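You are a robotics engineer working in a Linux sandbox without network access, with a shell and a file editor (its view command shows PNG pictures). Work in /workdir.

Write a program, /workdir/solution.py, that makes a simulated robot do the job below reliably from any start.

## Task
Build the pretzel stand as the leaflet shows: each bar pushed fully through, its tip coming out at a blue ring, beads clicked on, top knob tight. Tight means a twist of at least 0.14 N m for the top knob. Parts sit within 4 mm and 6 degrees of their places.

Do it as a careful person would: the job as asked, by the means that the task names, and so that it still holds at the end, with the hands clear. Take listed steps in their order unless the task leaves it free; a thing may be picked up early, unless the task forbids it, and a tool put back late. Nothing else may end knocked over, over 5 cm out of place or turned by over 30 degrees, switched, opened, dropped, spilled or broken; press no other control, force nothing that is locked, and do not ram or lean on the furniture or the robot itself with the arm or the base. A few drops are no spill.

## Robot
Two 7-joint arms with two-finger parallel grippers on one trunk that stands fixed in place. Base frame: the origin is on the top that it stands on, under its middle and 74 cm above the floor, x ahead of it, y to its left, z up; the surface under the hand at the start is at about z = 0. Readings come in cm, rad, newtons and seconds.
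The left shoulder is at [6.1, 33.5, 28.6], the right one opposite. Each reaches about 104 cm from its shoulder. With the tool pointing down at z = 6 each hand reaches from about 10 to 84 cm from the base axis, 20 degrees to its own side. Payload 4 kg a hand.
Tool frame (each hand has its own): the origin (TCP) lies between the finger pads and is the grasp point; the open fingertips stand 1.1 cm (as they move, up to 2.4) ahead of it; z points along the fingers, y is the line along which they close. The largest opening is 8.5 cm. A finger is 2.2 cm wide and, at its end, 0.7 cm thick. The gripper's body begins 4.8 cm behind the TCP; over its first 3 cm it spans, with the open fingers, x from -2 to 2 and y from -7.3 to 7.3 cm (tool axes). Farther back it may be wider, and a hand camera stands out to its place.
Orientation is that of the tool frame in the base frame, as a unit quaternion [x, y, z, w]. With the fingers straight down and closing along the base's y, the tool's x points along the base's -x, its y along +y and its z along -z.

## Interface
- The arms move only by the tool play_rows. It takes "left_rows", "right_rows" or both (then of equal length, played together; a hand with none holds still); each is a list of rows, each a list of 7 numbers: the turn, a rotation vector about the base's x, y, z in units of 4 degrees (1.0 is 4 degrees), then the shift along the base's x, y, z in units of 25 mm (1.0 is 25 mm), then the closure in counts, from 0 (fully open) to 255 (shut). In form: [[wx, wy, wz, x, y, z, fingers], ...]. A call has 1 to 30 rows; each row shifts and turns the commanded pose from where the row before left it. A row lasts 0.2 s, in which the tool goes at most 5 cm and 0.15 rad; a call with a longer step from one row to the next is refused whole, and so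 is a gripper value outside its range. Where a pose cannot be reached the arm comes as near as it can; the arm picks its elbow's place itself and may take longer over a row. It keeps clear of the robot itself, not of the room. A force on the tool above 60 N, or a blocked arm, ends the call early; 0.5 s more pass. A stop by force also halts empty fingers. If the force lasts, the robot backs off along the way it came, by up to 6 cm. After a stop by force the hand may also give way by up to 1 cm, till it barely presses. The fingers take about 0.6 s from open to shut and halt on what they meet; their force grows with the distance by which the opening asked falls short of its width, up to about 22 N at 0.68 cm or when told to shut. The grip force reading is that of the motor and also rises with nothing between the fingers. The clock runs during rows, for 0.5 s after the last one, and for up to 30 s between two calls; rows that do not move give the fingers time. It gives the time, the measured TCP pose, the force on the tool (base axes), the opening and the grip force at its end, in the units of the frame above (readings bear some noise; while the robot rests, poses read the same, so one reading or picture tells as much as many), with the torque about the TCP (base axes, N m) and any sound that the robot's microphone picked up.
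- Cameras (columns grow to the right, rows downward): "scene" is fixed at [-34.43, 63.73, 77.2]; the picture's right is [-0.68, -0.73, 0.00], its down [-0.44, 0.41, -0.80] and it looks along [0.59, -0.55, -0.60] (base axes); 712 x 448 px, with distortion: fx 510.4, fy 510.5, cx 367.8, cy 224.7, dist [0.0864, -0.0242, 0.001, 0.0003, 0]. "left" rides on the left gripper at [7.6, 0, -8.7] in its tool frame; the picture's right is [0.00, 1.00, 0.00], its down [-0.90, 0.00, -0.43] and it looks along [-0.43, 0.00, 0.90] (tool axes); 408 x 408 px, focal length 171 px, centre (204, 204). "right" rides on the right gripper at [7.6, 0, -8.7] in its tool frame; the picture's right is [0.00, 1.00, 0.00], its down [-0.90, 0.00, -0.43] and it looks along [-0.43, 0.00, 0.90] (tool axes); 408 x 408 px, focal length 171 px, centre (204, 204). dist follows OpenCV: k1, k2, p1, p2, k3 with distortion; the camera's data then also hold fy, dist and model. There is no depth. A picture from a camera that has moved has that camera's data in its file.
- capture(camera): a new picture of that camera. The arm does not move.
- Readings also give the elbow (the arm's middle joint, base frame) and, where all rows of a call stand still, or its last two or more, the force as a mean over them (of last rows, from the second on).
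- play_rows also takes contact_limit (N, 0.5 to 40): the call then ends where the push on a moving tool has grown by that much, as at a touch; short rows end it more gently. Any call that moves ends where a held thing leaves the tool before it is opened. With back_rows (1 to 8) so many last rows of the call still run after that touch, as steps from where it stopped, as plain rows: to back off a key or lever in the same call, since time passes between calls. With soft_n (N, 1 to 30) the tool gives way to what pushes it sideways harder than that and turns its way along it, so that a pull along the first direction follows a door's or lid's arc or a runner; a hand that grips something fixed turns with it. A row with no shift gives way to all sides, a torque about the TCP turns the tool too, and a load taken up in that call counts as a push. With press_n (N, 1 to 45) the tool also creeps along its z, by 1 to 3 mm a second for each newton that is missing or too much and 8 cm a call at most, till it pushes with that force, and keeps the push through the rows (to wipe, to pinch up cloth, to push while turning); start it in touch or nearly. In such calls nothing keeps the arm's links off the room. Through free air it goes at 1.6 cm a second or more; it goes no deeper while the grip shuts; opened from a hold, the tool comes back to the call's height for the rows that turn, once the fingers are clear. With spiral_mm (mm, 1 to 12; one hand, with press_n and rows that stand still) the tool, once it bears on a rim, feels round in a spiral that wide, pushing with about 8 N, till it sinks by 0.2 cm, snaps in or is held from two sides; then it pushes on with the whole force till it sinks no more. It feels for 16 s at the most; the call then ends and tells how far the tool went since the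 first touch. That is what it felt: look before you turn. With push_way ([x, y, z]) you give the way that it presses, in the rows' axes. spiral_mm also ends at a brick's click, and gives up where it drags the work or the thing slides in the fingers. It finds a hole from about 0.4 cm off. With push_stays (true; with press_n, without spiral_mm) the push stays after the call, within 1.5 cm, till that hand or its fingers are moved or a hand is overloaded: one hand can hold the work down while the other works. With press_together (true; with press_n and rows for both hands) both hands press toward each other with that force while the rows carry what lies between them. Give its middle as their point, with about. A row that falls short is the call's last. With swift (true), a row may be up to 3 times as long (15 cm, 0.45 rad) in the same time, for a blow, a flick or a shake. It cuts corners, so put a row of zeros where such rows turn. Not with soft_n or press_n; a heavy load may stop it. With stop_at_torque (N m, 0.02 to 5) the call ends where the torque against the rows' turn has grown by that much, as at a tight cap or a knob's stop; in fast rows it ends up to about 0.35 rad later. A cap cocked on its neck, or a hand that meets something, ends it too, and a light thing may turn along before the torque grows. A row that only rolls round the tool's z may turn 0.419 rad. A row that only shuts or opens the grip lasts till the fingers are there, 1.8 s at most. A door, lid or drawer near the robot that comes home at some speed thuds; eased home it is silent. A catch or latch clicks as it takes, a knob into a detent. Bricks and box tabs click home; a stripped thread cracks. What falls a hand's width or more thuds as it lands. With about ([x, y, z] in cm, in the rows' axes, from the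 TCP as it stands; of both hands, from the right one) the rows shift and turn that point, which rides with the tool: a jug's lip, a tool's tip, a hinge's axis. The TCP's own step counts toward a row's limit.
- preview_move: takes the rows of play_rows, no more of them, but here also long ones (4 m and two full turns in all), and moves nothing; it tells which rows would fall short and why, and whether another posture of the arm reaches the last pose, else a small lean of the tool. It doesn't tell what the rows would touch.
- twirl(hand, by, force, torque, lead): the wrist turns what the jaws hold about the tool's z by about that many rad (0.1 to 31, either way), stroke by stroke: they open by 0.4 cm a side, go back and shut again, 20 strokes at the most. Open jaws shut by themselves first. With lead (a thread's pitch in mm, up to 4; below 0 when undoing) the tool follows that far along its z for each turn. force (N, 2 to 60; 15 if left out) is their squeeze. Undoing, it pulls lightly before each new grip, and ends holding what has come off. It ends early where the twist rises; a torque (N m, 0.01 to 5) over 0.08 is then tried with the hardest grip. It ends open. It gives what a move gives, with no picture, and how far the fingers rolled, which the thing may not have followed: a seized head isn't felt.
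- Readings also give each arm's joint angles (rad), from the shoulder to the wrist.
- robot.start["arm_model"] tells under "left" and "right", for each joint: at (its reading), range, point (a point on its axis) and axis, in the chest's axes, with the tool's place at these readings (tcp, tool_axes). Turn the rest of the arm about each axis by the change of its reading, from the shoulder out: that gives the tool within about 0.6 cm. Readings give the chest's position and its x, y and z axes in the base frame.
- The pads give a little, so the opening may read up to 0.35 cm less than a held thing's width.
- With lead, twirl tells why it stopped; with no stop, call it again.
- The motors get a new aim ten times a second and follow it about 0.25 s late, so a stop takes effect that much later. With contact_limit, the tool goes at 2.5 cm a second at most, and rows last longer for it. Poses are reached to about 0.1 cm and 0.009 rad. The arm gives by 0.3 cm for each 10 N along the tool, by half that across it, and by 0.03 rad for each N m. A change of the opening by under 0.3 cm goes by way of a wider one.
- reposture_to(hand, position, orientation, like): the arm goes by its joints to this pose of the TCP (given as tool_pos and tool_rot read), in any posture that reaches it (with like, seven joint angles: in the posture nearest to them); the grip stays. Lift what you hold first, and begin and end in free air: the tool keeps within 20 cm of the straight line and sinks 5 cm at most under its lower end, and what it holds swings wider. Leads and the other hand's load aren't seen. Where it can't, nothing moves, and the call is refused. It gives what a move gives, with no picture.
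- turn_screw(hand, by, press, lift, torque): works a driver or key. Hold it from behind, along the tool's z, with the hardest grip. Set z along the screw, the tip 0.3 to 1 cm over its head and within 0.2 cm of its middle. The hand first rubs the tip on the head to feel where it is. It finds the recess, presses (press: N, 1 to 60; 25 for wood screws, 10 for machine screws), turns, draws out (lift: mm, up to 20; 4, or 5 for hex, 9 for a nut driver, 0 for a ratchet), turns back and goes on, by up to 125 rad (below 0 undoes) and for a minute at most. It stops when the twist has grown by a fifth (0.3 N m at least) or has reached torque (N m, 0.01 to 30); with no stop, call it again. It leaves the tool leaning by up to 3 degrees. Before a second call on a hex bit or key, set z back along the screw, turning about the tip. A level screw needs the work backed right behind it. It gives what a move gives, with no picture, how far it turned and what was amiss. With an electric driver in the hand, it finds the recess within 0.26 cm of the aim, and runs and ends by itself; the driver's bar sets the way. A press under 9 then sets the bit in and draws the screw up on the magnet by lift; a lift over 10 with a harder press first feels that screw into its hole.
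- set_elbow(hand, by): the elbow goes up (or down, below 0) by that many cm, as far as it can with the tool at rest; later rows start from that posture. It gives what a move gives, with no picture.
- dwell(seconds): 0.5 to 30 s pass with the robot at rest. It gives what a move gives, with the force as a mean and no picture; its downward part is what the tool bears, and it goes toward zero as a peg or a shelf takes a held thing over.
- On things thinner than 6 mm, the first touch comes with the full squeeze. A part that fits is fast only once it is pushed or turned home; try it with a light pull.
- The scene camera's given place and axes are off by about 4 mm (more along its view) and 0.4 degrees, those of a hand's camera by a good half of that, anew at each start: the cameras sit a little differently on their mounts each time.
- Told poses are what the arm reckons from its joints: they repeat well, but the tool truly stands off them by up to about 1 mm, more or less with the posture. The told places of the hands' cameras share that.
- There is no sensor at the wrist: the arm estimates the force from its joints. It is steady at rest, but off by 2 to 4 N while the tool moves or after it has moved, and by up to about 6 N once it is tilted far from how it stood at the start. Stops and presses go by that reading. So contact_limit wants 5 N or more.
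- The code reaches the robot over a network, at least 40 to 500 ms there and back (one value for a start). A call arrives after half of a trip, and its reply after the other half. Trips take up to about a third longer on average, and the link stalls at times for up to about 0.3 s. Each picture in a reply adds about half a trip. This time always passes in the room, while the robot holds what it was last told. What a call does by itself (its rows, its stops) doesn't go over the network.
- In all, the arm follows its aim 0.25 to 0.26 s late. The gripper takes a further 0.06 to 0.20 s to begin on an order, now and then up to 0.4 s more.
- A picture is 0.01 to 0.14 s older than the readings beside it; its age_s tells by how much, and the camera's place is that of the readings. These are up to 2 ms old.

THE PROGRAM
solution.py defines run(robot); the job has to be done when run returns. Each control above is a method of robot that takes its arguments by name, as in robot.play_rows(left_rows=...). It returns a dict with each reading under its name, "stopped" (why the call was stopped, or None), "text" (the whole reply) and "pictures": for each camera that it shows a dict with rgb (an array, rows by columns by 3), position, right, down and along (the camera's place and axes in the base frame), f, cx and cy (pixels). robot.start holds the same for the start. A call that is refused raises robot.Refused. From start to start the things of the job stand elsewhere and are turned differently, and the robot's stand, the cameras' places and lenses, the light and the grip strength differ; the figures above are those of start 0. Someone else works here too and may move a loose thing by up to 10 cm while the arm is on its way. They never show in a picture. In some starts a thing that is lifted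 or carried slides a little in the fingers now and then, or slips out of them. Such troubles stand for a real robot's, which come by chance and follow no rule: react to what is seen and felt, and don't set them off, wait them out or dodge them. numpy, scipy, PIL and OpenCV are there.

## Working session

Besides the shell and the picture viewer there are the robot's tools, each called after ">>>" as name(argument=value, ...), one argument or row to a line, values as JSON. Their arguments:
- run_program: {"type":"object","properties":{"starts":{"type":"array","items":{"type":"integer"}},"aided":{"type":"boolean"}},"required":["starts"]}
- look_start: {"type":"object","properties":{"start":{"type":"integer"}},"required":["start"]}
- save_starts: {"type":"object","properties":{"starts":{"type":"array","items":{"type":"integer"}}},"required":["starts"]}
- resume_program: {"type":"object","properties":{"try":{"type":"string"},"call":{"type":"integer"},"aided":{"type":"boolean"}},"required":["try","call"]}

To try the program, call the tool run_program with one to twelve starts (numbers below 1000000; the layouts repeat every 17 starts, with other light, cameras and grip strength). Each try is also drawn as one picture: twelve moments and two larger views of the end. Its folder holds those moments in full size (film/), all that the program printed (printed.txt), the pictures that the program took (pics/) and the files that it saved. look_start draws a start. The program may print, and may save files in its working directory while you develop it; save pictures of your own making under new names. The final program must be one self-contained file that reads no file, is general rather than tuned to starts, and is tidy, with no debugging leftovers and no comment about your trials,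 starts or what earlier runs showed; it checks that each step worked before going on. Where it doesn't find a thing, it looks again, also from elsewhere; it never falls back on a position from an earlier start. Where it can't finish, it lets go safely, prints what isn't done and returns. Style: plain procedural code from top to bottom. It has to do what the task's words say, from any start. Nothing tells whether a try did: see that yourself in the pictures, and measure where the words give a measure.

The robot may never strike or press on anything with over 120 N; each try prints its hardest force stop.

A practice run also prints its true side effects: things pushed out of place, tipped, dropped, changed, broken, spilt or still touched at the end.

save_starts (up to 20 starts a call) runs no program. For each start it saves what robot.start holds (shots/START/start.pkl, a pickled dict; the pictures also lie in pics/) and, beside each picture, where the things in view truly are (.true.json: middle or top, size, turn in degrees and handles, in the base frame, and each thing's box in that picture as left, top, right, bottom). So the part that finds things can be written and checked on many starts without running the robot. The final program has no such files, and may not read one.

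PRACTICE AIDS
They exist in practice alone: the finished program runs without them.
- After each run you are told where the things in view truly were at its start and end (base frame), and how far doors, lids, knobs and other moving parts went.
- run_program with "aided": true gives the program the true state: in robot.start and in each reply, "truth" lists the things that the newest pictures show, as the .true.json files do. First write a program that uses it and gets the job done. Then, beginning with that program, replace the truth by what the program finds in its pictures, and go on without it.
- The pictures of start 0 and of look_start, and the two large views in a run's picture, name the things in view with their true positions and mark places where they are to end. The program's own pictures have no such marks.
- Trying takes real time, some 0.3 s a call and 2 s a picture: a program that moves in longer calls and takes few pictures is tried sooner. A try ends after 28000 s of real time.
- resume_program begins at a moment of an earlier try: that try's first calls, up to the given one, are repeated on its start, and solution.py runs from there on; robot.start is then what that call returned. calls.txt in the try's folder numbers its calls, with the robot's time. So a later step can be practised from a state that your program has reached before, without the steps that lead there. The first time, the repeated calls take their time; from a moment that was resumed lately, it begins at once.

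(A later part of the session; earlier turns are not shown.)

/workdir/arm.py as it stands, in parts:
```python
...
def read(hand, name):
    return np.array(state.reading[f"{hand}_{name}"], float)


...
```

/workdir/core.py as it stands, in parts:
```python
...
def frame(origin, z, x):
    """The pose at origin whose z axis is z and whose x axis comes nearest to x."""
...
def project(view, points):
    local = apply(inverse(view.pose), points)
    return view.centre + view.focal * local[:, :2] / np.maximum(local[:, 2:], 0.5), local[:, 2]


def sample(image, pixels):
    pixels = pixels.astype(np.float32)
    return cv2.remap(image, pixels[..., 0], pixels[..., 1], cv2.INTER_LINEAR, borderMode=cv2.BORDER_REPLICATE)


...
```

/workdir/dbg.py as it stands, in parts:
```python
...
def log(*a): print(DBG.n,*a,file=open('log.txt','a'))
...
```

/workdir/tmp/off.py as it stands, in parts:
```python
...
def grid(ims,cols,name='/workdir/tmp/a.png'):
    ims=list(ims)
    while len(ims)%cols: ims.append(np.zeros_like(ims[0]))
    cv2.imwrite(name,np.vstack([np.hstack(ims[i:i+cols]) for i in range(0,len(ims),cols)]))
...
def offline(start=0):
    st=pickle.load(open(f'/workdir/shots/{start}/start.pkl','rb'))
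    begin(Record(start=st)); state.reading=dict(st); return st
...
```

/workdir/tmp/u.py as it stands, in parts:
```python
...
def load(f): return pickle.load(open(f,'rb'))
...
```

```bash
cd /workdir && for f in e3.py e4.py e5.py e6.py e7.py e8.py; do echo "## $f"; cat $f; done; python3 tmp/truth.py; ls shots; ls shots/0 shots/0/pics; cat shots/0/pics/*scene*.true.json | head -c 2500
```

```text
## e3.py
def run(robot):
    setup0(robot); foot,post=state.foot,state.post; h='right'
    park('left')
    G=frame([1.3,0,6],[-1,0,-1],[1,0,-1])
    go(h,[Record(cost=0,course=[post.pose@G@shift(0,0,-9),post.pose@G])],ignore=[post],opening=5.5)
    open_to(h,5.5)
    refit(post,[look(h)],[0,.5,.5,2,0,0])
    glide(h,post.pose@G@shift(0,0,-1.5)); settle(h,post.pose@G); hold(h,post)
    glide(h,shift(0,0,12)@tool(h))
    refit(post,[look(h)],[.2,.05,.2,.5,1,.5],name='p1'); regrip(h); log(inverse(post.in_hand))
    site=frame([36,0,3],Z,-Y)
    opts=[]
    for k in range(4):
        S=foot.pose@turn(Z,90*k)
        opts.append(Record(cost=3*abs(gap(S,site)[1][2]),S=S,course=[carry_to(h,shift(0,0,z)@S) for z in (7,0)]))
    o=go(h,opts,ignore=[foot]); log('yaw',heading(o.S[:3,0]))
    foot.pose=o.S
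    refit(foot,[look(h)],[.3,.3,0,0,0,3],[post],name='f1')
    settle(h,carry_to(h,shift(0,0,3)@foot.pose))
    vs=[look(h)]
    refit(foot,vs,[.2,.2,0,0,0,2],[post],name='f2'); S=foot.pose
    settle(h,carry_to(h,shift(0,0,2.6)@S)); rep(h)
    glide(h,carry_to(h,S),0.5,contact_limit=8); rep(h,'in'); show(post)
    for k in (1,2,3,4):
        w,t=gap(S,site); T=shift(w*k/4+[0,0,0.03])@S@turn(Z,np.degrees(t[2])*k/4)
        glide(h,carry_to(h,T),1.0); rep(h,'drag'); show(post)
    foot.pose=post.pose.copy()
    refit(foot,[look(h)],[.5,.5,0,0,0,0],[post],name='f3')
    open_to(h,5.5); glide(h,tool(h)@shift(0,0,-7))
    save_state()
    v=watch('left',post.pose[:3,3]+10*Z,[140,120,160,90],[30,45],(24,28))
    vs=[v,look(h)]
    refit(post,vs,[.5,.5,.1,1,1,3],[foot],name='p4'); refit(foot,vs,[.5,.5,0,0,0,0],[post])
    save_state()
## e4.py
def run(robot):
    load_state(robot,STATE)
    foot,post=state.foot,state.post
    park('left'); spin(90); park('right')
    h='left'; bar=state.bars[0]
    go(h,[Record(cost=0,course=[bar.pose@GB@shift(0,0,-7),bar.pose@GB])],ignore=state.bars,opening=3.5)
    open_to(h,3.5); bar.pose=shift(0,0,0.07)@bar.pose
    refit(bar,[look(h)],[0,.4,.4,2,0,0],state.bars[1:],name='b0')
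    glide(h,bar.pose@GB@shift(0,0,-1.5)); settle(h,bar.pose@GB); hold(h,bar)
    glide(h,shift(0,0,6)@tool(h))
    refit(bar,[look(h)],[.1,.1,.2,1,1,0],name='b1'); regrip(h); log(inverse(bar.in_hand))
    E=lambda d:post.pose@entry(0)@shift(0,0,d)
    go(h,[Record(cost=0,course=[carry_to(h,E(d)) for d in (-15,-8,0)])],ignore=[post])
    settle(h,carry_to(h,E(-13)))
    save_state()
    v=watch('right',apply(E(0),[0,0,-2]),[-10,-25,-40],[15,30],(18,22))
    vs=[v,look(h)]
    refit(post,vs,[.3,.3,0,.3,.3,2],[foot,bar])
    refit(bar,vs,[.2,.1,.2,1,2,0],[post,foot],name='b2'); regrip(h); log(inverse(bar.in_hand))
    save_state()
## e5.py
def run(robot):
    load_state(robot,STATE); foot,post=state.foot,state.post
    h='left'; bar=state.load[h]
    def E(d):
        T=post.pose@entry(0)@shift(0,0,d); return frame(T[:3,3],T[:3,2],bar.pose[:3,0])
    bar.pose=frame(bar.pose[:3,3],bar.pose[:3,2],Z); regrip(h)
    G=post.pose@entry(0)@frame([3.5,0,2.8],[-1,0,-1],[-1,0,1])
    go('right',[Record(cost=0,course=[G@shift(0,0,-7),G])],ignore=[post],opening=5)
    open_to('right',5); glide('right',G@shift(0,0,-1)); settle('right',G); shut('right'); rep('right','hold')
    refit(post,[look(h)],[0,.3,0,.3,0,2],[foot,bar],name='h0')
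    settle(h,carry_to(h,E(-12))); rep(h); show(bar)
    for d in (-11,-10,-8,-4,-1,0,0.5):
        glide(h,carry_to(h,E(d)),0.5,contact_limit=10); rep(h,f'd {d}'); rep('right'); show(bar)
    p=new_thing('post',post.pose.copy()); b=new_thing('bar',bar.pose.copy())
    vs=[look('left'),look('right')]
    refit(p,vs,[.3,.3,0,1,1,1],[foot,b]);  refit(b,vs,[.2,.2,.4,1,2,0],[foot,p],name=f'i')
    save_state()
## e6.py
def run(robot):
    load_state(robot,STATE); foot,post=state.foot,state.post
    bar=state.load['left']; h='right'
    play('left',[[0,0,0,0,.6/2.5,0]]); rep('left'); rep('right')
    open_to(h,5); glide(h,tool(h)@shift(0,0,-7))
    bead=state.beads[1]; bead.pose=shift(20.5,-30.7,1.05)
    o=go(h,[Record(cost=0,G=bead_grip(45,a),course=[bead.pose@bead_grip(45,a)@shift(0,0,-6),bead.pose@bead_grip(45,a)]) for a in range(0,360,30)],ignore=[bead],opening=4)
    open_to(h,4); refit(bead,[look(h)],[.5,.5,0,0,0,0],name='c0')
    glide(h,bead.pose@o.G@shift(0,0,-1.5)); settle(h,bead.pose@o.G); hold(h,bead)
    glide(h,shift(0,0,6)@tool(h)); refit(bead,[look(h)],[.1,.1,.1,0,0,0],name='c1'); log(bead.in_hand); regrip(h); log(bead.in_hand)
    save_state()
    o=go(h,[Record(cost=-3*((bar.pose@turn(Z,a)@inverse(bead.in_hand))[2,0]),a=a,course=[carry_to(h,bar.pose@turn(Z,a)@shift(0,0,d)) for d in (15,11.5)]) for a in range(0,360,30)],ignore=[bar])
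    log(o.a,tool(h),read(h,'joint angles'))
    v=look(h); draw(v,[bead,bar,post],'c2')
    save_state()
## e7.py
def run(robot):
    load_state(robot,STATE); foot,post=state.foot,state.post
    bar=state.load['left']; h='right'; bead=state.load[h]
    state.load[h]=None; bead.pose=shift(36.7,-26.1,1.1); open_to(h,4)
    for az,el in ((0,85),(-30,40),(180,50),(-100,40)):
        try: v=watch(h,bead.pose[:3,3],[az,az+20,az-20],[el],(17,20))
        except Trouble as e: log(e)
    log(truths(call('capture',camera=h),'bead'))
    bead=state.beads[2]; fetch_bead(bead)
    o=go(h,[Record(cost=-3*((bar.pose@turn(Z,a)@inverse(bead.in_hand))[2,0]),a=a,course=[carry_to(h,bar.pose@turn(Z,a)@shift(0,0,d)) for d in (15,11.5)]) for a in range(0,360,30)],ignore=[bar])
    home=tool(h)
    # rolled views
    vs=[]
    for a in (-40,40):
        axis=bar.pose@shift(0,0,15); T=axis@turn(Z,a)@inverse(axis)@home
        for part in (1,):
            glide(h,axis@turn(Z,a*part)@inverse(axis)@home); c=new_thing('bead',bead.pose.copy()); refit(c,[look(h)],[.1,.1,.1,0,0,0]); log('inhand',(inverse(tool(h))@c.pose)[:3,3],read(h,'opening'))
        log(gap(tool(h),T),read(h,'joint angles')); vs.append(look(h))
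    b=new_thing('bar',bar.pose.copy()); refit(b,vs,[.3,.3,.3,1,1,0],[post,foot],name='r'); tip=apply(b.pose,[0,0,11.5]); log('tip',tip)
    glide(h,home)
    B=lambda dx,dz,d: frame(tip+b.pose[:3,2]*(1.05-d)+dx*X+dz*Z,b.pose[:3,2],bead.pose[:3,0])
    settle(h,carry_to(h,B(0,0,-.5))); save_state()
    for dx in (.45,.3,.15,0):
        settle(h,carry_to(h,B(dx,0,-.5))); log('off',bead.pose[:3,3]-B(0,0,0)[:3,3]); rep(h); rep('left')
        glide(h,shift(-1.7*b.pose[:3,2])@tool(h),0.15,contact_limit=6); log('in',bead.pose[:3,3]-B(0,0,0)[:3,3]); rep(h); rep('left')
        draw(look(h),[bead],f'o{dx}')
        if (B(0,0,0)[:3,3]-bead.pose[:3,3])@b.pose[:3,2]>0.55: break
    save_state()
    for f in (8,12,16,20):
        stay(h,3,press_n=f,push_way=(-b.pose[:3,2]).tolist()); log('press',f,bead.pose[:3,3]-B(0,0,0)[:3,3]); rep(h); rep('left')
    draw(look(h),[bead],'on'); save_state()
## e8.py
def run(robot):
    load_state(robot,STATE); foot,post,knob=state.foot,state.post,state.knob
    bar=state.load['left']; h='right'; bead=state.load[h]
    play(h,[[0,0,0,0,-.5/2.5,0]]); rep(h); open_to(h,4); glide(h,tool(h)@shift(0,0,-6))
    open_to('left',3.5); glide('left',tool('left')@shift(0,0,-7))
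    post.pose=frame([35.8,.15,3],Z,level(88.7)); foot.pose=post.pose.copy(); bar.pose=post.pose@entry(0); bead.pose=bar.pose@shift(0,0,11.5)
    park('left')
    G=lambda a:frame([0,0,.9],-Z,level(a))
    o=go(h,[Record(cost=0,G=G(a),course=[knob.pose@G(a)@shift(0,0,-6),knob.pose@G(a)]) for a in range(0,360,30)],ignore=[knob],opening=5)
    open_to(h,5); refit(knob,[look(h)],[.5,.5,0,0,0,0],name='k0')
    glide(h,knob.pose@o.G@shift(0,0,-1.5)); settle(h,knob.pose@o.G); hold(h,knob)
    glide(h,shift(0,0,8)@tool(h))
    top=post.pose@shift(0,0,25+1.8)
    o=go(h,[Record(cost=0,a=a,course=[carry_to(h,top@turn(Z,a)@shift(0,0,d)) for d in (4,0)]) for a in range(0,360,30)],ignore=[post])
    Gb=lambda r:bar.pose@turn(Z,r)@shift(0,0,-9.4)
    p=go('left',[Record(cost=abs(r)/90,P=Gb(r),course=[Gb(r)@shift(0,0,-5),Gb(r)]) for r in (0,180)],ignore=[bar],opening=4)
    open_to('left',4); glide('left',p.P@shift(0,0,-1)); settle('left',p.P); shut('left'); rep('left')
    vs=[look(h),look('left')]
    refit(post,vs,[.3,.3,0,.3,.3,2],[foot,bar,bead,knob]); refit(knob,vs,[.2,.2,.2,0,0,0],[post,foot,bar,bead],name='k1'); log(knob.in_hand[:3,3]); regrip(h); log(knob.in_hand[:3,3])
    top=frame(apply(post.pose,[0,0,26.8]),Z,knob.pose[:3,0])
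    settle(h,carry_to(h,top@shift(0,0,1.2))); look('left')
    rep(h); glide(h,carry_to(h,top),0.15,contact_limit=5); rep(h); show(knob)
    save_state()
    state.load[h]=None
    for k in range(4):
        r=call('twirl',hand=h,by=12,force=20,torque=0.25,lead=1.0); rep(h); rep('left'); log(r['text'][:300]); draw(look('left'),[],f't{k}'); log(truths(call('capture',camera='scene'),'knob'))
        if r['stopped']: break
    save_state()
0 rest(28,26,-87) bead(13,-25) bead(15,-35) bead(20,-31) bead(31,-11) bar(21,25) bar(26,26) bar(31,26) bar(36,26) leaf(56,37,-91) foot(18,-2) post(47,-16,-71) knob(36,-32)
1 bead(19,-49) bead(21,-37) bead(35,-33) bead(44,-54) bar(15,28) bar(20,27) bar(25,27) bar(30,26) leaf(56,25,-84) foot(24,-12) post(43,-15,-106) knob(30,-29)
2 rest(26,37,-96) bead(14,-6) bead(16,-22) bead(22,-18) bead(33,-18) bar(18,37) bar(23,37) bar(29,36) bar(34,35) leaf(59,48,-83) foot(20,14) post(43,3,-110) knob(29,-6)
3 rest(34,26,-83) bead(18,-30) bead(33,-34) bead(35,-13) bead(38,-41) bar(26,25) bar(31,26) bar(36,26) bar(41,27) leaf(60,33,-94) foot(16,-7) post(44,-17,-79) knob(33,-24)
4 bead(21,-38) bead(30,-39) bead(32,-31) bead(35,-48) bar(21,25) bar(26,26) bar(31,27) bar(36,28) leaf(57,30,-89) foot(15,-18) post(45,-31,-102) knob(31,-24)
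5 bead(22,-27) bead(24,-32) bead(28,-39) bead(34,-44) bar(20,29) bar(24,27) bar(29,24) bar(33,21) leaf(58,28,-85) foot(22,-12) post(46,-24,-96) knob(38,-23)
6 rest(26,43,-82) bead(17,-18) bead(20,-29) bead(32,-16) bead(36,-23) bar(18,42) bar(23,42) bar(28,43) bar(33,44) leaf(61,52,-88) foot(44,20) post(44,-9,-99) knob(33,-6)
7 bead(17,-40) bead(17,-31) bead(27,-36) bead(31,-38) bar(22,31) bar(26,28) bar(31,26) bar(35,23) leaf(57,30,-98) foot(18,-5) post(47,-14,-88) knob(33,-30)
8 rest(26,22,-67) bead(22,-32) bead(22,-43) bead(28,-37) bead(32,-58) bar(19,18) bar(24,20) bar(29,22) bar(33,24) leaf(58,28,-91) foot(24,-12) post(43,-22,-68) knob(34,-43)
9 rest(30,26,-63) bead(19,-22) bead(34,-49) bead(35,-36) bead(36,-28) bar(24,22) bar(28,24) bar(33,27) bar(38,29) leaf(59,29,-89) foot(18,-6) post(44,-15,-90) knob(29,-27)
10 rest(44,51,-112) bead(4,12) bead(15,9) bead(20,12) bar(37,53) bar(42,52) bar(47,50) bar(51,48) leaf(69,33,-131) foot(28,28) post(27,6,-133) knob(10,18)
11 rest(25,28,-120) bead(7,-21) bead(23,-42) bead(25,-29) bead(29,-42) bar(18,31) bar(23,29) bar(27,26) bar(32,24) leaf(55,38,-93) foot(16,-1) post(40,-11,-120) knob(18,-28)
12 rest(32,46,-101) bead(6,-10) bead(14,-5) bead(20,-5) bead(24,-22) bar(24,47) bar(29,46) bar(34,45) bar(39,44) leaf(57,46,-80) foot(21,16) post(44,3,-79) knob(26,-2)
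13 bead(20,-26) bead(28,-26) bead(30,-44) bead(32,-32) bar(21,20) bar(26,22) bar(30,25) leaf(57,32,-91) foot(18,-12) post(40,-28,-85) knob(33,-20)
14 rest(33,47,-77) bead(13,-9) bead(16,1) bead(31,-4) bar(25,45) bar(30,46) bar(35,47) bar(40,48) leaf(58,48,-90) foot(26,23) post(44,3,-101) knob(31,-13)
15 rest(24,26,-108) bead(16,-24) bead(17,-35) bead(24,-21) bead(26,-36) bar(17,28) bar(21,27) bar(26,25) bar(31,24) leaf(56,41,-95) foot(24,-7) post(42,-19,-91) knob(35,-26)
16 rest(31,28,-100) bead(14,-29) bead(20,-31) bead(32,-51) bead(37,-19) bar(23,29) bar(28,28) bar(33,27) bar(38,26) leaf(60,33,-91) foot(23,-11) post(49,-21,-105) knob(32,-29)
0
1
10
11
12
13
14
15
16
2
3
4
5
6
7
8
9
shots/0:
pics
start.pkl

shots/0/pics:
000_left.json
000_left.png
000_left.true.json
000_right.json
000_right.png
000_right.true.json
000_scene.json
000_scene.png
000_scene.true.json
{"time_s": 0.0, "things": [{"name": "round foot", "centre": [17.7, -1.7, 1.5], "size": [15.0, 15.0, 3.0], "yaw": -162.0, "tilt": 0, "foot_top_z": [0.0, 3.0], "box": [390, 250, 460, 304]}, {"name": "square post", "centre": [47.1, -15.6, 1.5], "size": [3.0, 3.0, 28.1], "yaw": -71.0, "tilt": 90, "foot_top_z": [0.0, 3.0], "box": [349, 167, 402, 228]}, {"name": "hanging bar", "centre": [20.7, 25.3, 2.0], "size": [2.3, 2.3, 21.1], "yaw": -177.0, "tilt": 90, "foot_top_z": [0.7, 3.3], "box": [274, 338, 303, 367]}, {"name": "hanging bar", "centre": [25.7, 25.5, 2.0], "size": [2.3, 2.3, 21.1], "yaw": 3.0, "tilt": 90, "foot_top_z": [0.7, 3.3], "box": [257, 319, 298, 352]}, {"name": "hanging bar", "centre": [30.9, 25.8, 2.0], "size": [2.3, 2.3, 21.1], "yaw": 3.0, "tilt": 90, "foot_top_z": [0.7, 3.3], "box": [241, 301, 288, 337]}, {"name": "hanging bar", "centre": [36.1, 26.0, 2.0], "size": [2.3, 2.3, 21.1], "yaw": 3.0, "tilt":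 90, "foot_top_z": [0.7, 3.3], "box": [224, 282, 282, 323]}, {"name": "end bead", "centre": [31.1, -10.7, 1.1], "size": [2.3, 2.3, 2.1], "yaw": 108.0, "tilt": 0, "foot_top_z": [0.0, 2.1], "box": [403, 226, 413, 237]}, {"name": "end bead", "centre": [20.5, -30.7, 1.1], "size": [2.3, 2.3, 2.1], "yaw": 48.0, "tilt": 0, "foot_top_z": [0.0, 2.1], "box": [489, 212, 498, 222]}, {"name": "end bead", "centre": [12.7, -24.9, 1.1], "size": [2.3, 2.3, 2.1], "yaw": 81.0, "tilt": 0, "foot_top_z": [0.0, 2.1], "box": [501, 236, 512, 246]}, {"name": "end bead", "centre": [14.6, -34.6, 1.1], "size": [2.3, 2.3, 2.1], "yaw": -177.0, "tilt": 0, "foot_top_z": [0.0, 2.1], "box": [517, 216, 526, 226]}, {"name": "top knob", "centre": [35.6, -31.7, 1.8], "size": [3.5, 3.5, 3.6], "yaw": -75.0, "tilt": 0, "foot_top_z": [0.0, 3.6], "box": [443, 183, 456, 197]}, {"name": "leaflet", "centre": [56.2, 36.7, 13.3], "size": [42.0, 19.3, 26.5], "yaw": -91.0, "tilt": 0, "foot_top_z": [0.0, 26.5], "box": [8, 127, 275, 355]}, {"name": "bar rest", "centre": [28.4, 26.1, 1.0], "size": [12.0, 19.6, 2.0], "yaw": -87.0, "tilt": 0, "foot_top_z": [0.0, 2.0], "box": [238, 300, 305, 364]}]}
```

View /workdir/start0/pics/000_scene.png

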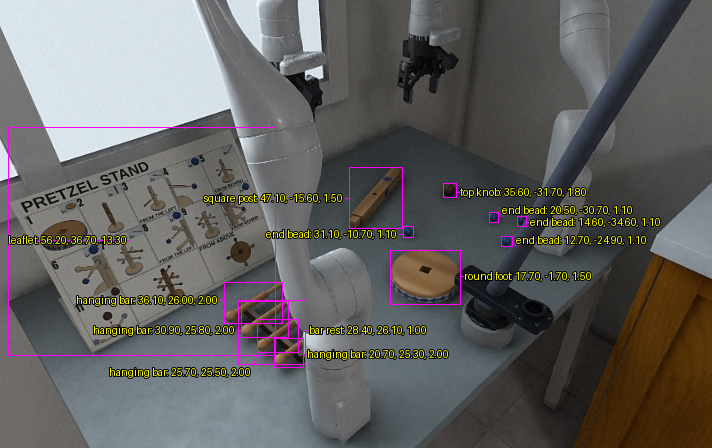

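```bash
cd /workdir && cat tmp/m.py && python3 tmp/m.py tmp/a.png 4 0.62 0,0,712,448 $(for s in $(seq 0 16); do echo shots/$s/pics/000_scene.png; done) && python3 tmp/m.py tmp/b.png 6 0.72 0,0,408,408 $(for s in $(seq 0 16); do echo shots/$s/pics/000_right.png; done)
```

```text
import cv2,numpy as np,sys
# usage: m.py out cols scale x0,y0,x1,y1 files...
out,cols,sc,crop=sys.argv[1],int(sys.argv[2]),float(sys.argv[3]),[int(v) for v in sys.argv[4].split(',')]
ims=[cv2.resize(cv2.imread(x)[crop[1]:crop[3],crop[0]:crop[2]],None,fx=sc,fy=sc,interpolation=cv2.INTER_CUBIC) for x in sys.argv[5:]]
while len(ims)%cols: ims.append(np.zeros_like(ims[0]))
cv2.imwrite(out,np.vstack([np.hstack(ims[i:i+cols]) for i in range(0,len(ims),cols)]))
```

View /workdir/tmp/a.png

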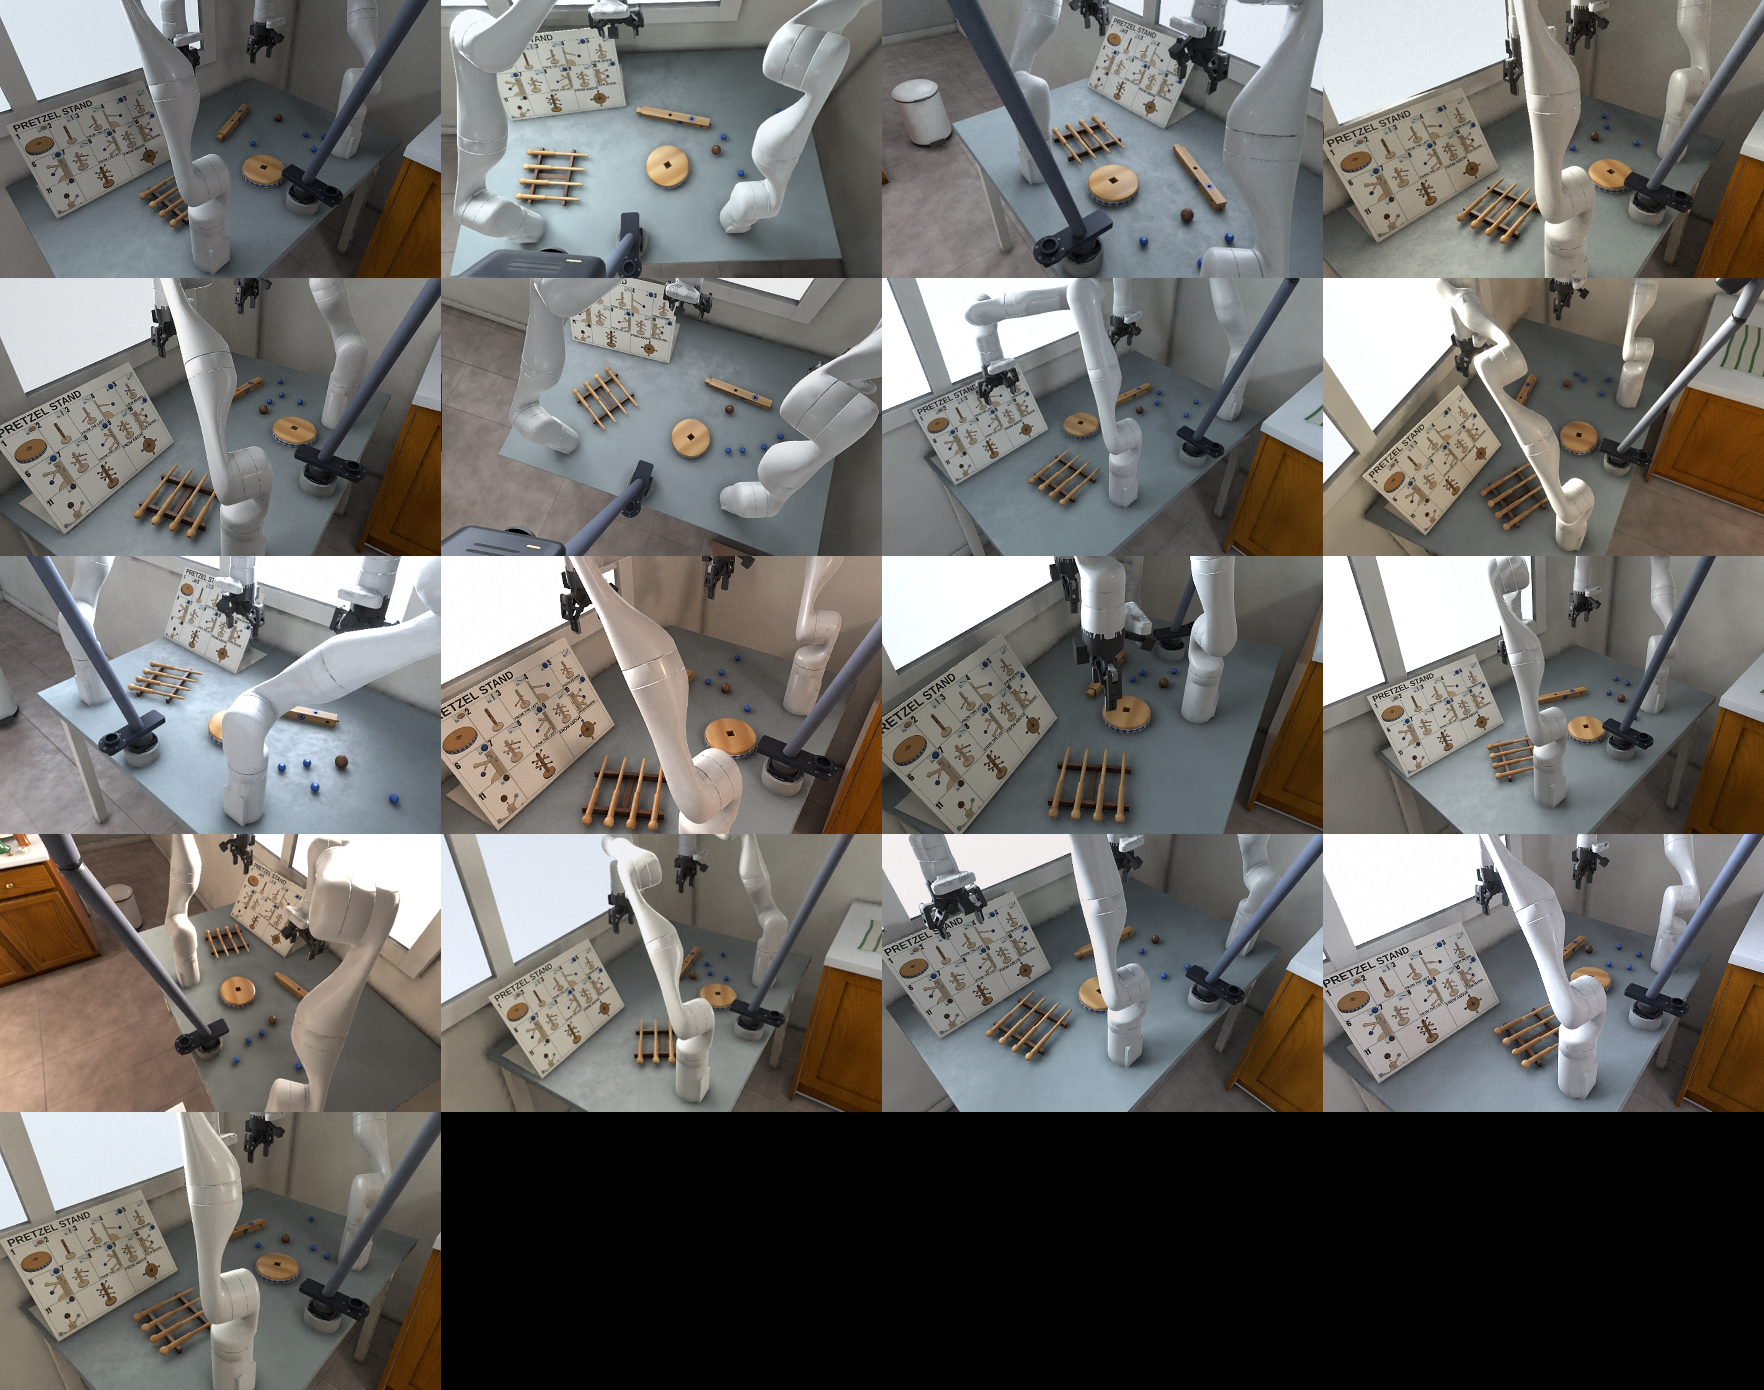

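View /workdir/tmp/b.png

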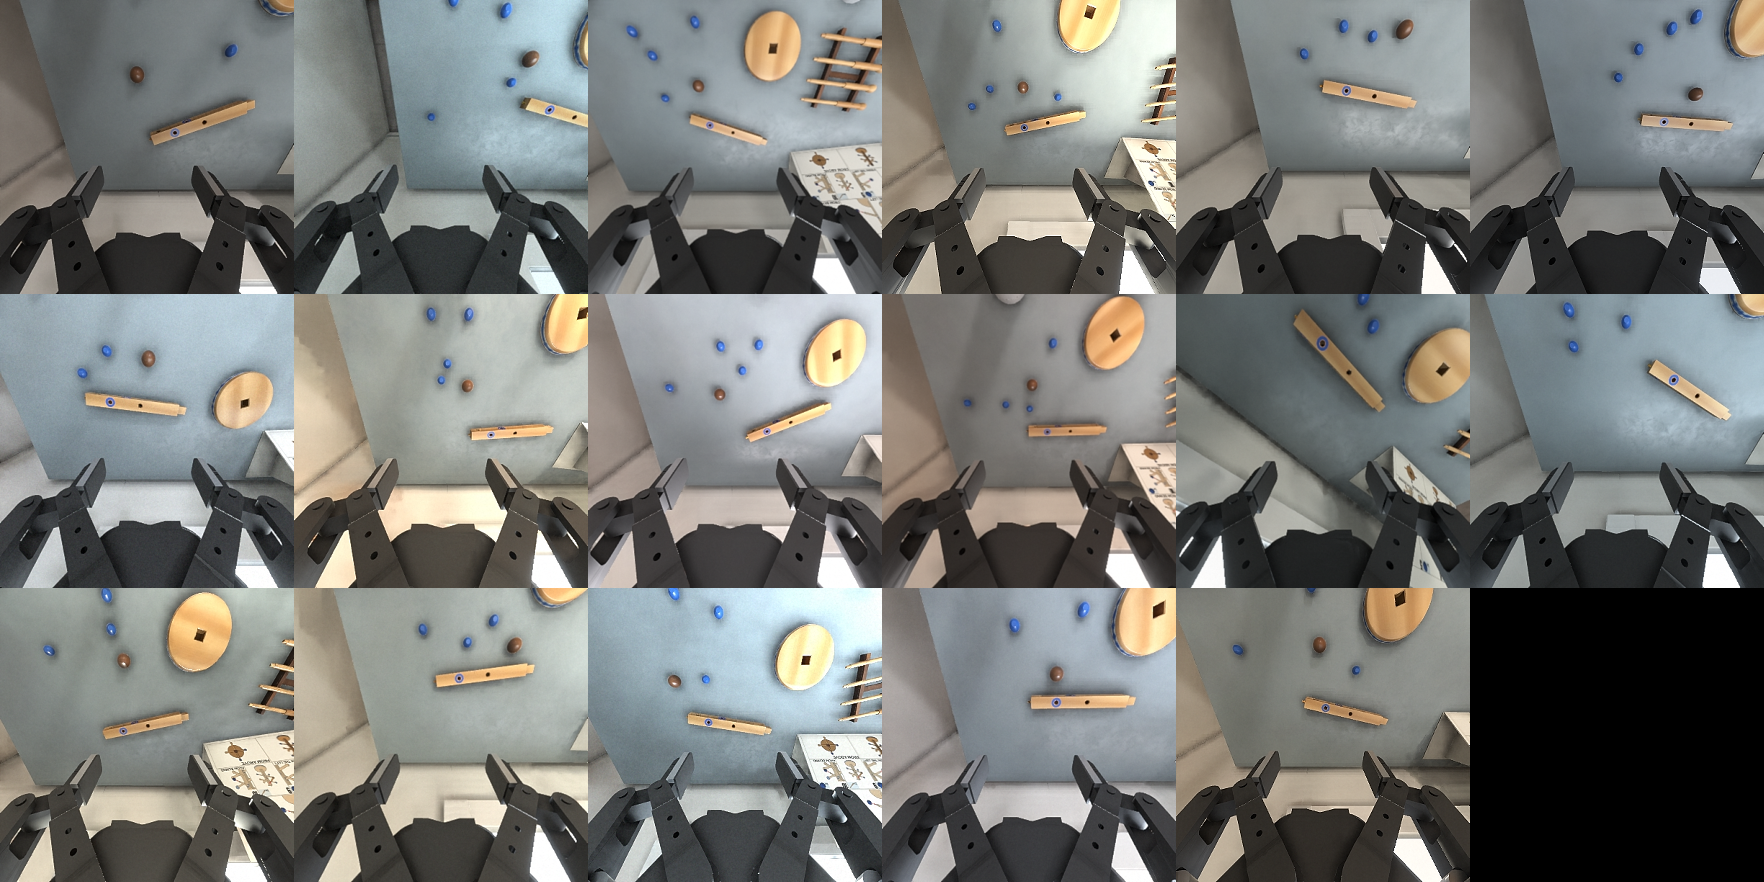

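```bash
cd /workdir && python3 - <<'E'
import pickle,cv2,numpy as np
for s in range(17):
    st=pickle.load(open(f'shots/{s}/start.pkl','rb'))
    print(s,st['left_tool_pos'],st['right_tool_pos'],st['chest position'],st['arm_model']['left']['point'][0],st['arm_model']['right']['point'][0],np.round(st['pictures']['scene']['position'],0), np.round(st['left_tool_rot'],2),np.round(st['right_tool_rot'],2))
a=cv2.imread('shots/10/pics/000_scene.png'); b=cv2.imread('shots/10/pics/000_left.png'); c=cv2.imread('shots/10/pics/000_right.png')
cv2.imwrite('tmp/a.png',np.hstack([a[:408],b,c]))
E
```

```text
0 [44.66, 10.98, 30.76] [45.79, -29.28, 26.43] [-0.01, -0.01, 28.58] [6.0, 33.0, -12.83] [6.0, -33.0, -12.83] [-34.  64.  77.] [0. 1. 0. 0.] [0. 1. 0. 0.]
1 [54.32, 0.69, 34.32] [43.68, -51.27, 28.92] [0.01, -0.02, 28.58] [6.0, 33.0, -12.83] [6.0, -33.0, -12.83] [-11. -11. 112.] [0. 1. 0. 0.] [0. 1. 0. 0.]
2 [47.35, 61.59, 26.9] [37.36, 4.44, 34.0] [0.0, -0.01, 28.58] [6.0, 33.0, -12.83] [6.0, -33.0, -12.83] [-26. -45.  77.] [0. 1. 0. 0.] [0. 1. 0. 0.]
3 [36.01, 11.05, 35.32] [40.45, -21.92, 35.29] [0.0, -0.0, 28.58] [6.0, 33.0, -12.83] [6.0, -33.0, -12.83] [-22.  75.  76.] [-0.  1. -0.  0.] [0. 1. 0. 0.]
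4 [54.3, -2.23, 28.62] [50.77, -43.24, 31.53] [0.01, 0.02, 28.58] [6.0, 33.0, -12.83] [6.0, -33.0, -12.83] [-16.  72.  73.] [0. 1. 0. 0.] [-0.  1.  0.  0.]
5 [54.29, 2.31, 31.17] [44.3, -44.31, 29.54] [0.0, -0.01, 28.59] [6.0, 33.0, -12.83] [6.0, -33.0, -12.83] [ -2. -11. 110.] [0. 1. 0. 0.] [0. 1. 0. 0.]
6 [48.57, 49.85, 29.2] [45.59, -5.79, 28.33] [0.0, 0.01, 28.57] [6.0, 33.0, -12.83] [6.0, -33.0, -12.83] [-52.  94. 106.] [0. 1. 0. 0.] [0. 1. 0. 0.]
7 [54.22, 4.19, 34.45] [39.07, -37.75, 32.75] [0.01, 0.01, 28.58] [6.0, 33.0, -12.83] [6.0, -33.0, -12.83] [ -6.  77. 124.] [ 0.  1. -0.  0.] [0. 1. 0. 0.]
8 [37.42, -3.84, 26.5] [37.86, -38.98, 32.98] [0.01, -0.02, 28.6] [6.0, 33.0, -12.83] [6.0, -33.0, -12.83] [-39. -69.  79.] [0. 1. 0. 0.] [ 0.  1. -0.  0.]
9 [53.65, 8.45, 34.56] [36.0, -28.59, 34.23] [0.01, 0.0, 28.59] [6.0, 33.0, -12.83] [6.0, -33.0, -12.83] [-11.  70.  77.] [ 0.  1. -0.  0.] [0. 1. 0. 0.]
10 [41.21, 52.33, 32.0] [37.59, 1.27, 26.7] [-0.0, 0.0, 28.57] [6.0, 33.0, -12.83] [6.0, -33.0, -12.83] [ 56. 105.  76.] [0. 1. 0. 0.] [-0.  1.  0.  0.]
11 [45.14, 8.98, 27.09] [44.56, -31.1, 29.13] [0.01, -0.0, 28.58] [6.0, 33.0, -12.83] [6.0, -33.0, -12.83] [-51.  95.  95.] [ 0.  1. -0.  0.] [0. 1. 0. 0.]
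12 [42.22, 52.69, 34.55] [37.42, 3.41, 30.19] [0.0, -0.0, 28.59] [6.0, 33.0, -12.83] [6.0, -33.0, -12.83] [-14. -40.  91.] [-0.  1.  0.  0.] [0. 1. 0. 0.]
13 [54.36, -1.07, 28.41] [47.86, -39.04, 32.65] [0.01, 0.0, 28.58] [6.0, 33.0, -12.83] [6.0, -33.0, -12.83] [-27. 101.  94.] [0. 1. 0. 0.] [0. 1. 0. 0.]
14 [46.07, 51.2, 34.31] [37.41, 4.34, 30.86] [0.01, 0.01, 28.58] [6.0, 33.0, -12.83] [6.0, -33.0, -12.83] [-28.  73.  87.] [0. 1. 0. 0.] [0. 1. 0. 0.]
15 [53.71, 8.34, 28.88] [43.6, -32.42, 26.51] [-0.01, 0.0, 28.57] [6.0, 33.0, -12.83] [6.0, -33.0, -12.83] [-19.  81.  75.] [0. 1. 0. 0.] [0. 1. 0. 0.]
16 [36.77, 7.75, 32.91] [46.19, -28.6, 31.42] [-0.02, 0.0, 28.58] [6.0, 33.0, -12.83] [6.0, -33.0, -12.83] [-26.  70.  72.] [0. 1. 0. 0.] [0. 1. 0. 0.]
```

View /workdir/tmp/a.png

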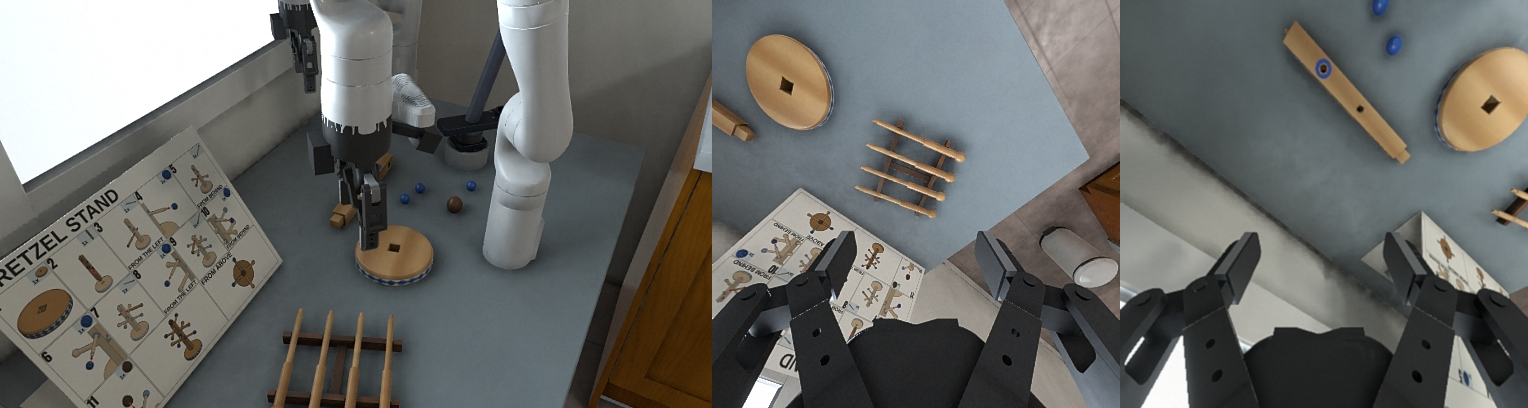

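```bash
cd /workdir && cat > tmp/ch.py <<'E'
exec(open('/workdir/tmp/off.py').read())
st=offline(0); print(st['arm_model']['left']['range']); print({k:(v if k!='rgb' else v.shape) for k,v in st['pictures']['scene'].items()})
xs=np.arange(-30,100,1.0); ys=np.arange(-80,100,1.0)
G=np.stack(np.meshgrid(xs[::-1],ys[::-1],[0.],indexing='ij'),-1)[:,:,0]
ims=[]
for s in range(17):
    st=offline(s); row=[]
    for cam in ('scene','left','right'):
        p=st['pictures'][cam]; rgb=p['rgb']
        if 'dist' in p: rgb=cv2.undistort(rgb,np.array([[p['f'],0,p['cx']],[0,p['fy'],p['cy']],[0,0,1]]),np.array(p['dist']))
        v=Record(rgb=cv2.GaussianBlur(rgb.astype(np.float32),(0,0),1.5),pose=frame(p['position'],p['along'],np.array(p['right'])),centre=np.array([p['cx'],p['cy']])-.5,focal=p['f'])
        px,d=project(v,G.reshape(-1,3)); px=px.reshape(*G.shape[:2],2); ok=(d.reshape(G.shape[:2])>1)&(px>0).all(-1)&(px<np.array(rgb.shape[1::-1])-1).all(-1)
        c=np.log(sample(v.rgb,px)+3); ch=c[...,2]*.5+c[...,1]*.5-c[...,0]
        mid=ok&(G[...,0]>10)&(G[...,0]<42)&(abs(G[...,1])<35)
        ref=np.median(ch[mid]); 
        im=cv2.applyColorMap(np.clip((ch-ref)*500+160,0,255).astype(np.uint8),cv2.COLORMAP_JET); im[~ok]=0
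        row.append(im)
    ims.append(np.hstack(row))
grid(ims,3)
E
python3 tmp/ch.py
```

```text
[[-3.05433, 3.05433], [-2.19911, 2.19911], [-3.05433, 3.05433], [0.03491, 2.53073], [-3.05433, 3.05433], [-2.04204, 2.04204], [-3.05433, 3.05433]]
{'position': array([-34.43,  63.73,  77.2 ]), 'right': array([-0.68, -0.73,  0.  ]), 'down': array([-0.44,  0.41, -0.8 ]), 'along': array([ 0.59, -0.55, -0.6 ]), 'f': 510.4, 'cx': 367.8, 'cy': 224.7, 'fy': 510.5, 'dist': array([ 0.09, -0.02,  0.  ,  0.  ,  0.  ]), 'model': 'radial', 'age_s': 0.044, 'rgb': (448, 712, 3)}
```

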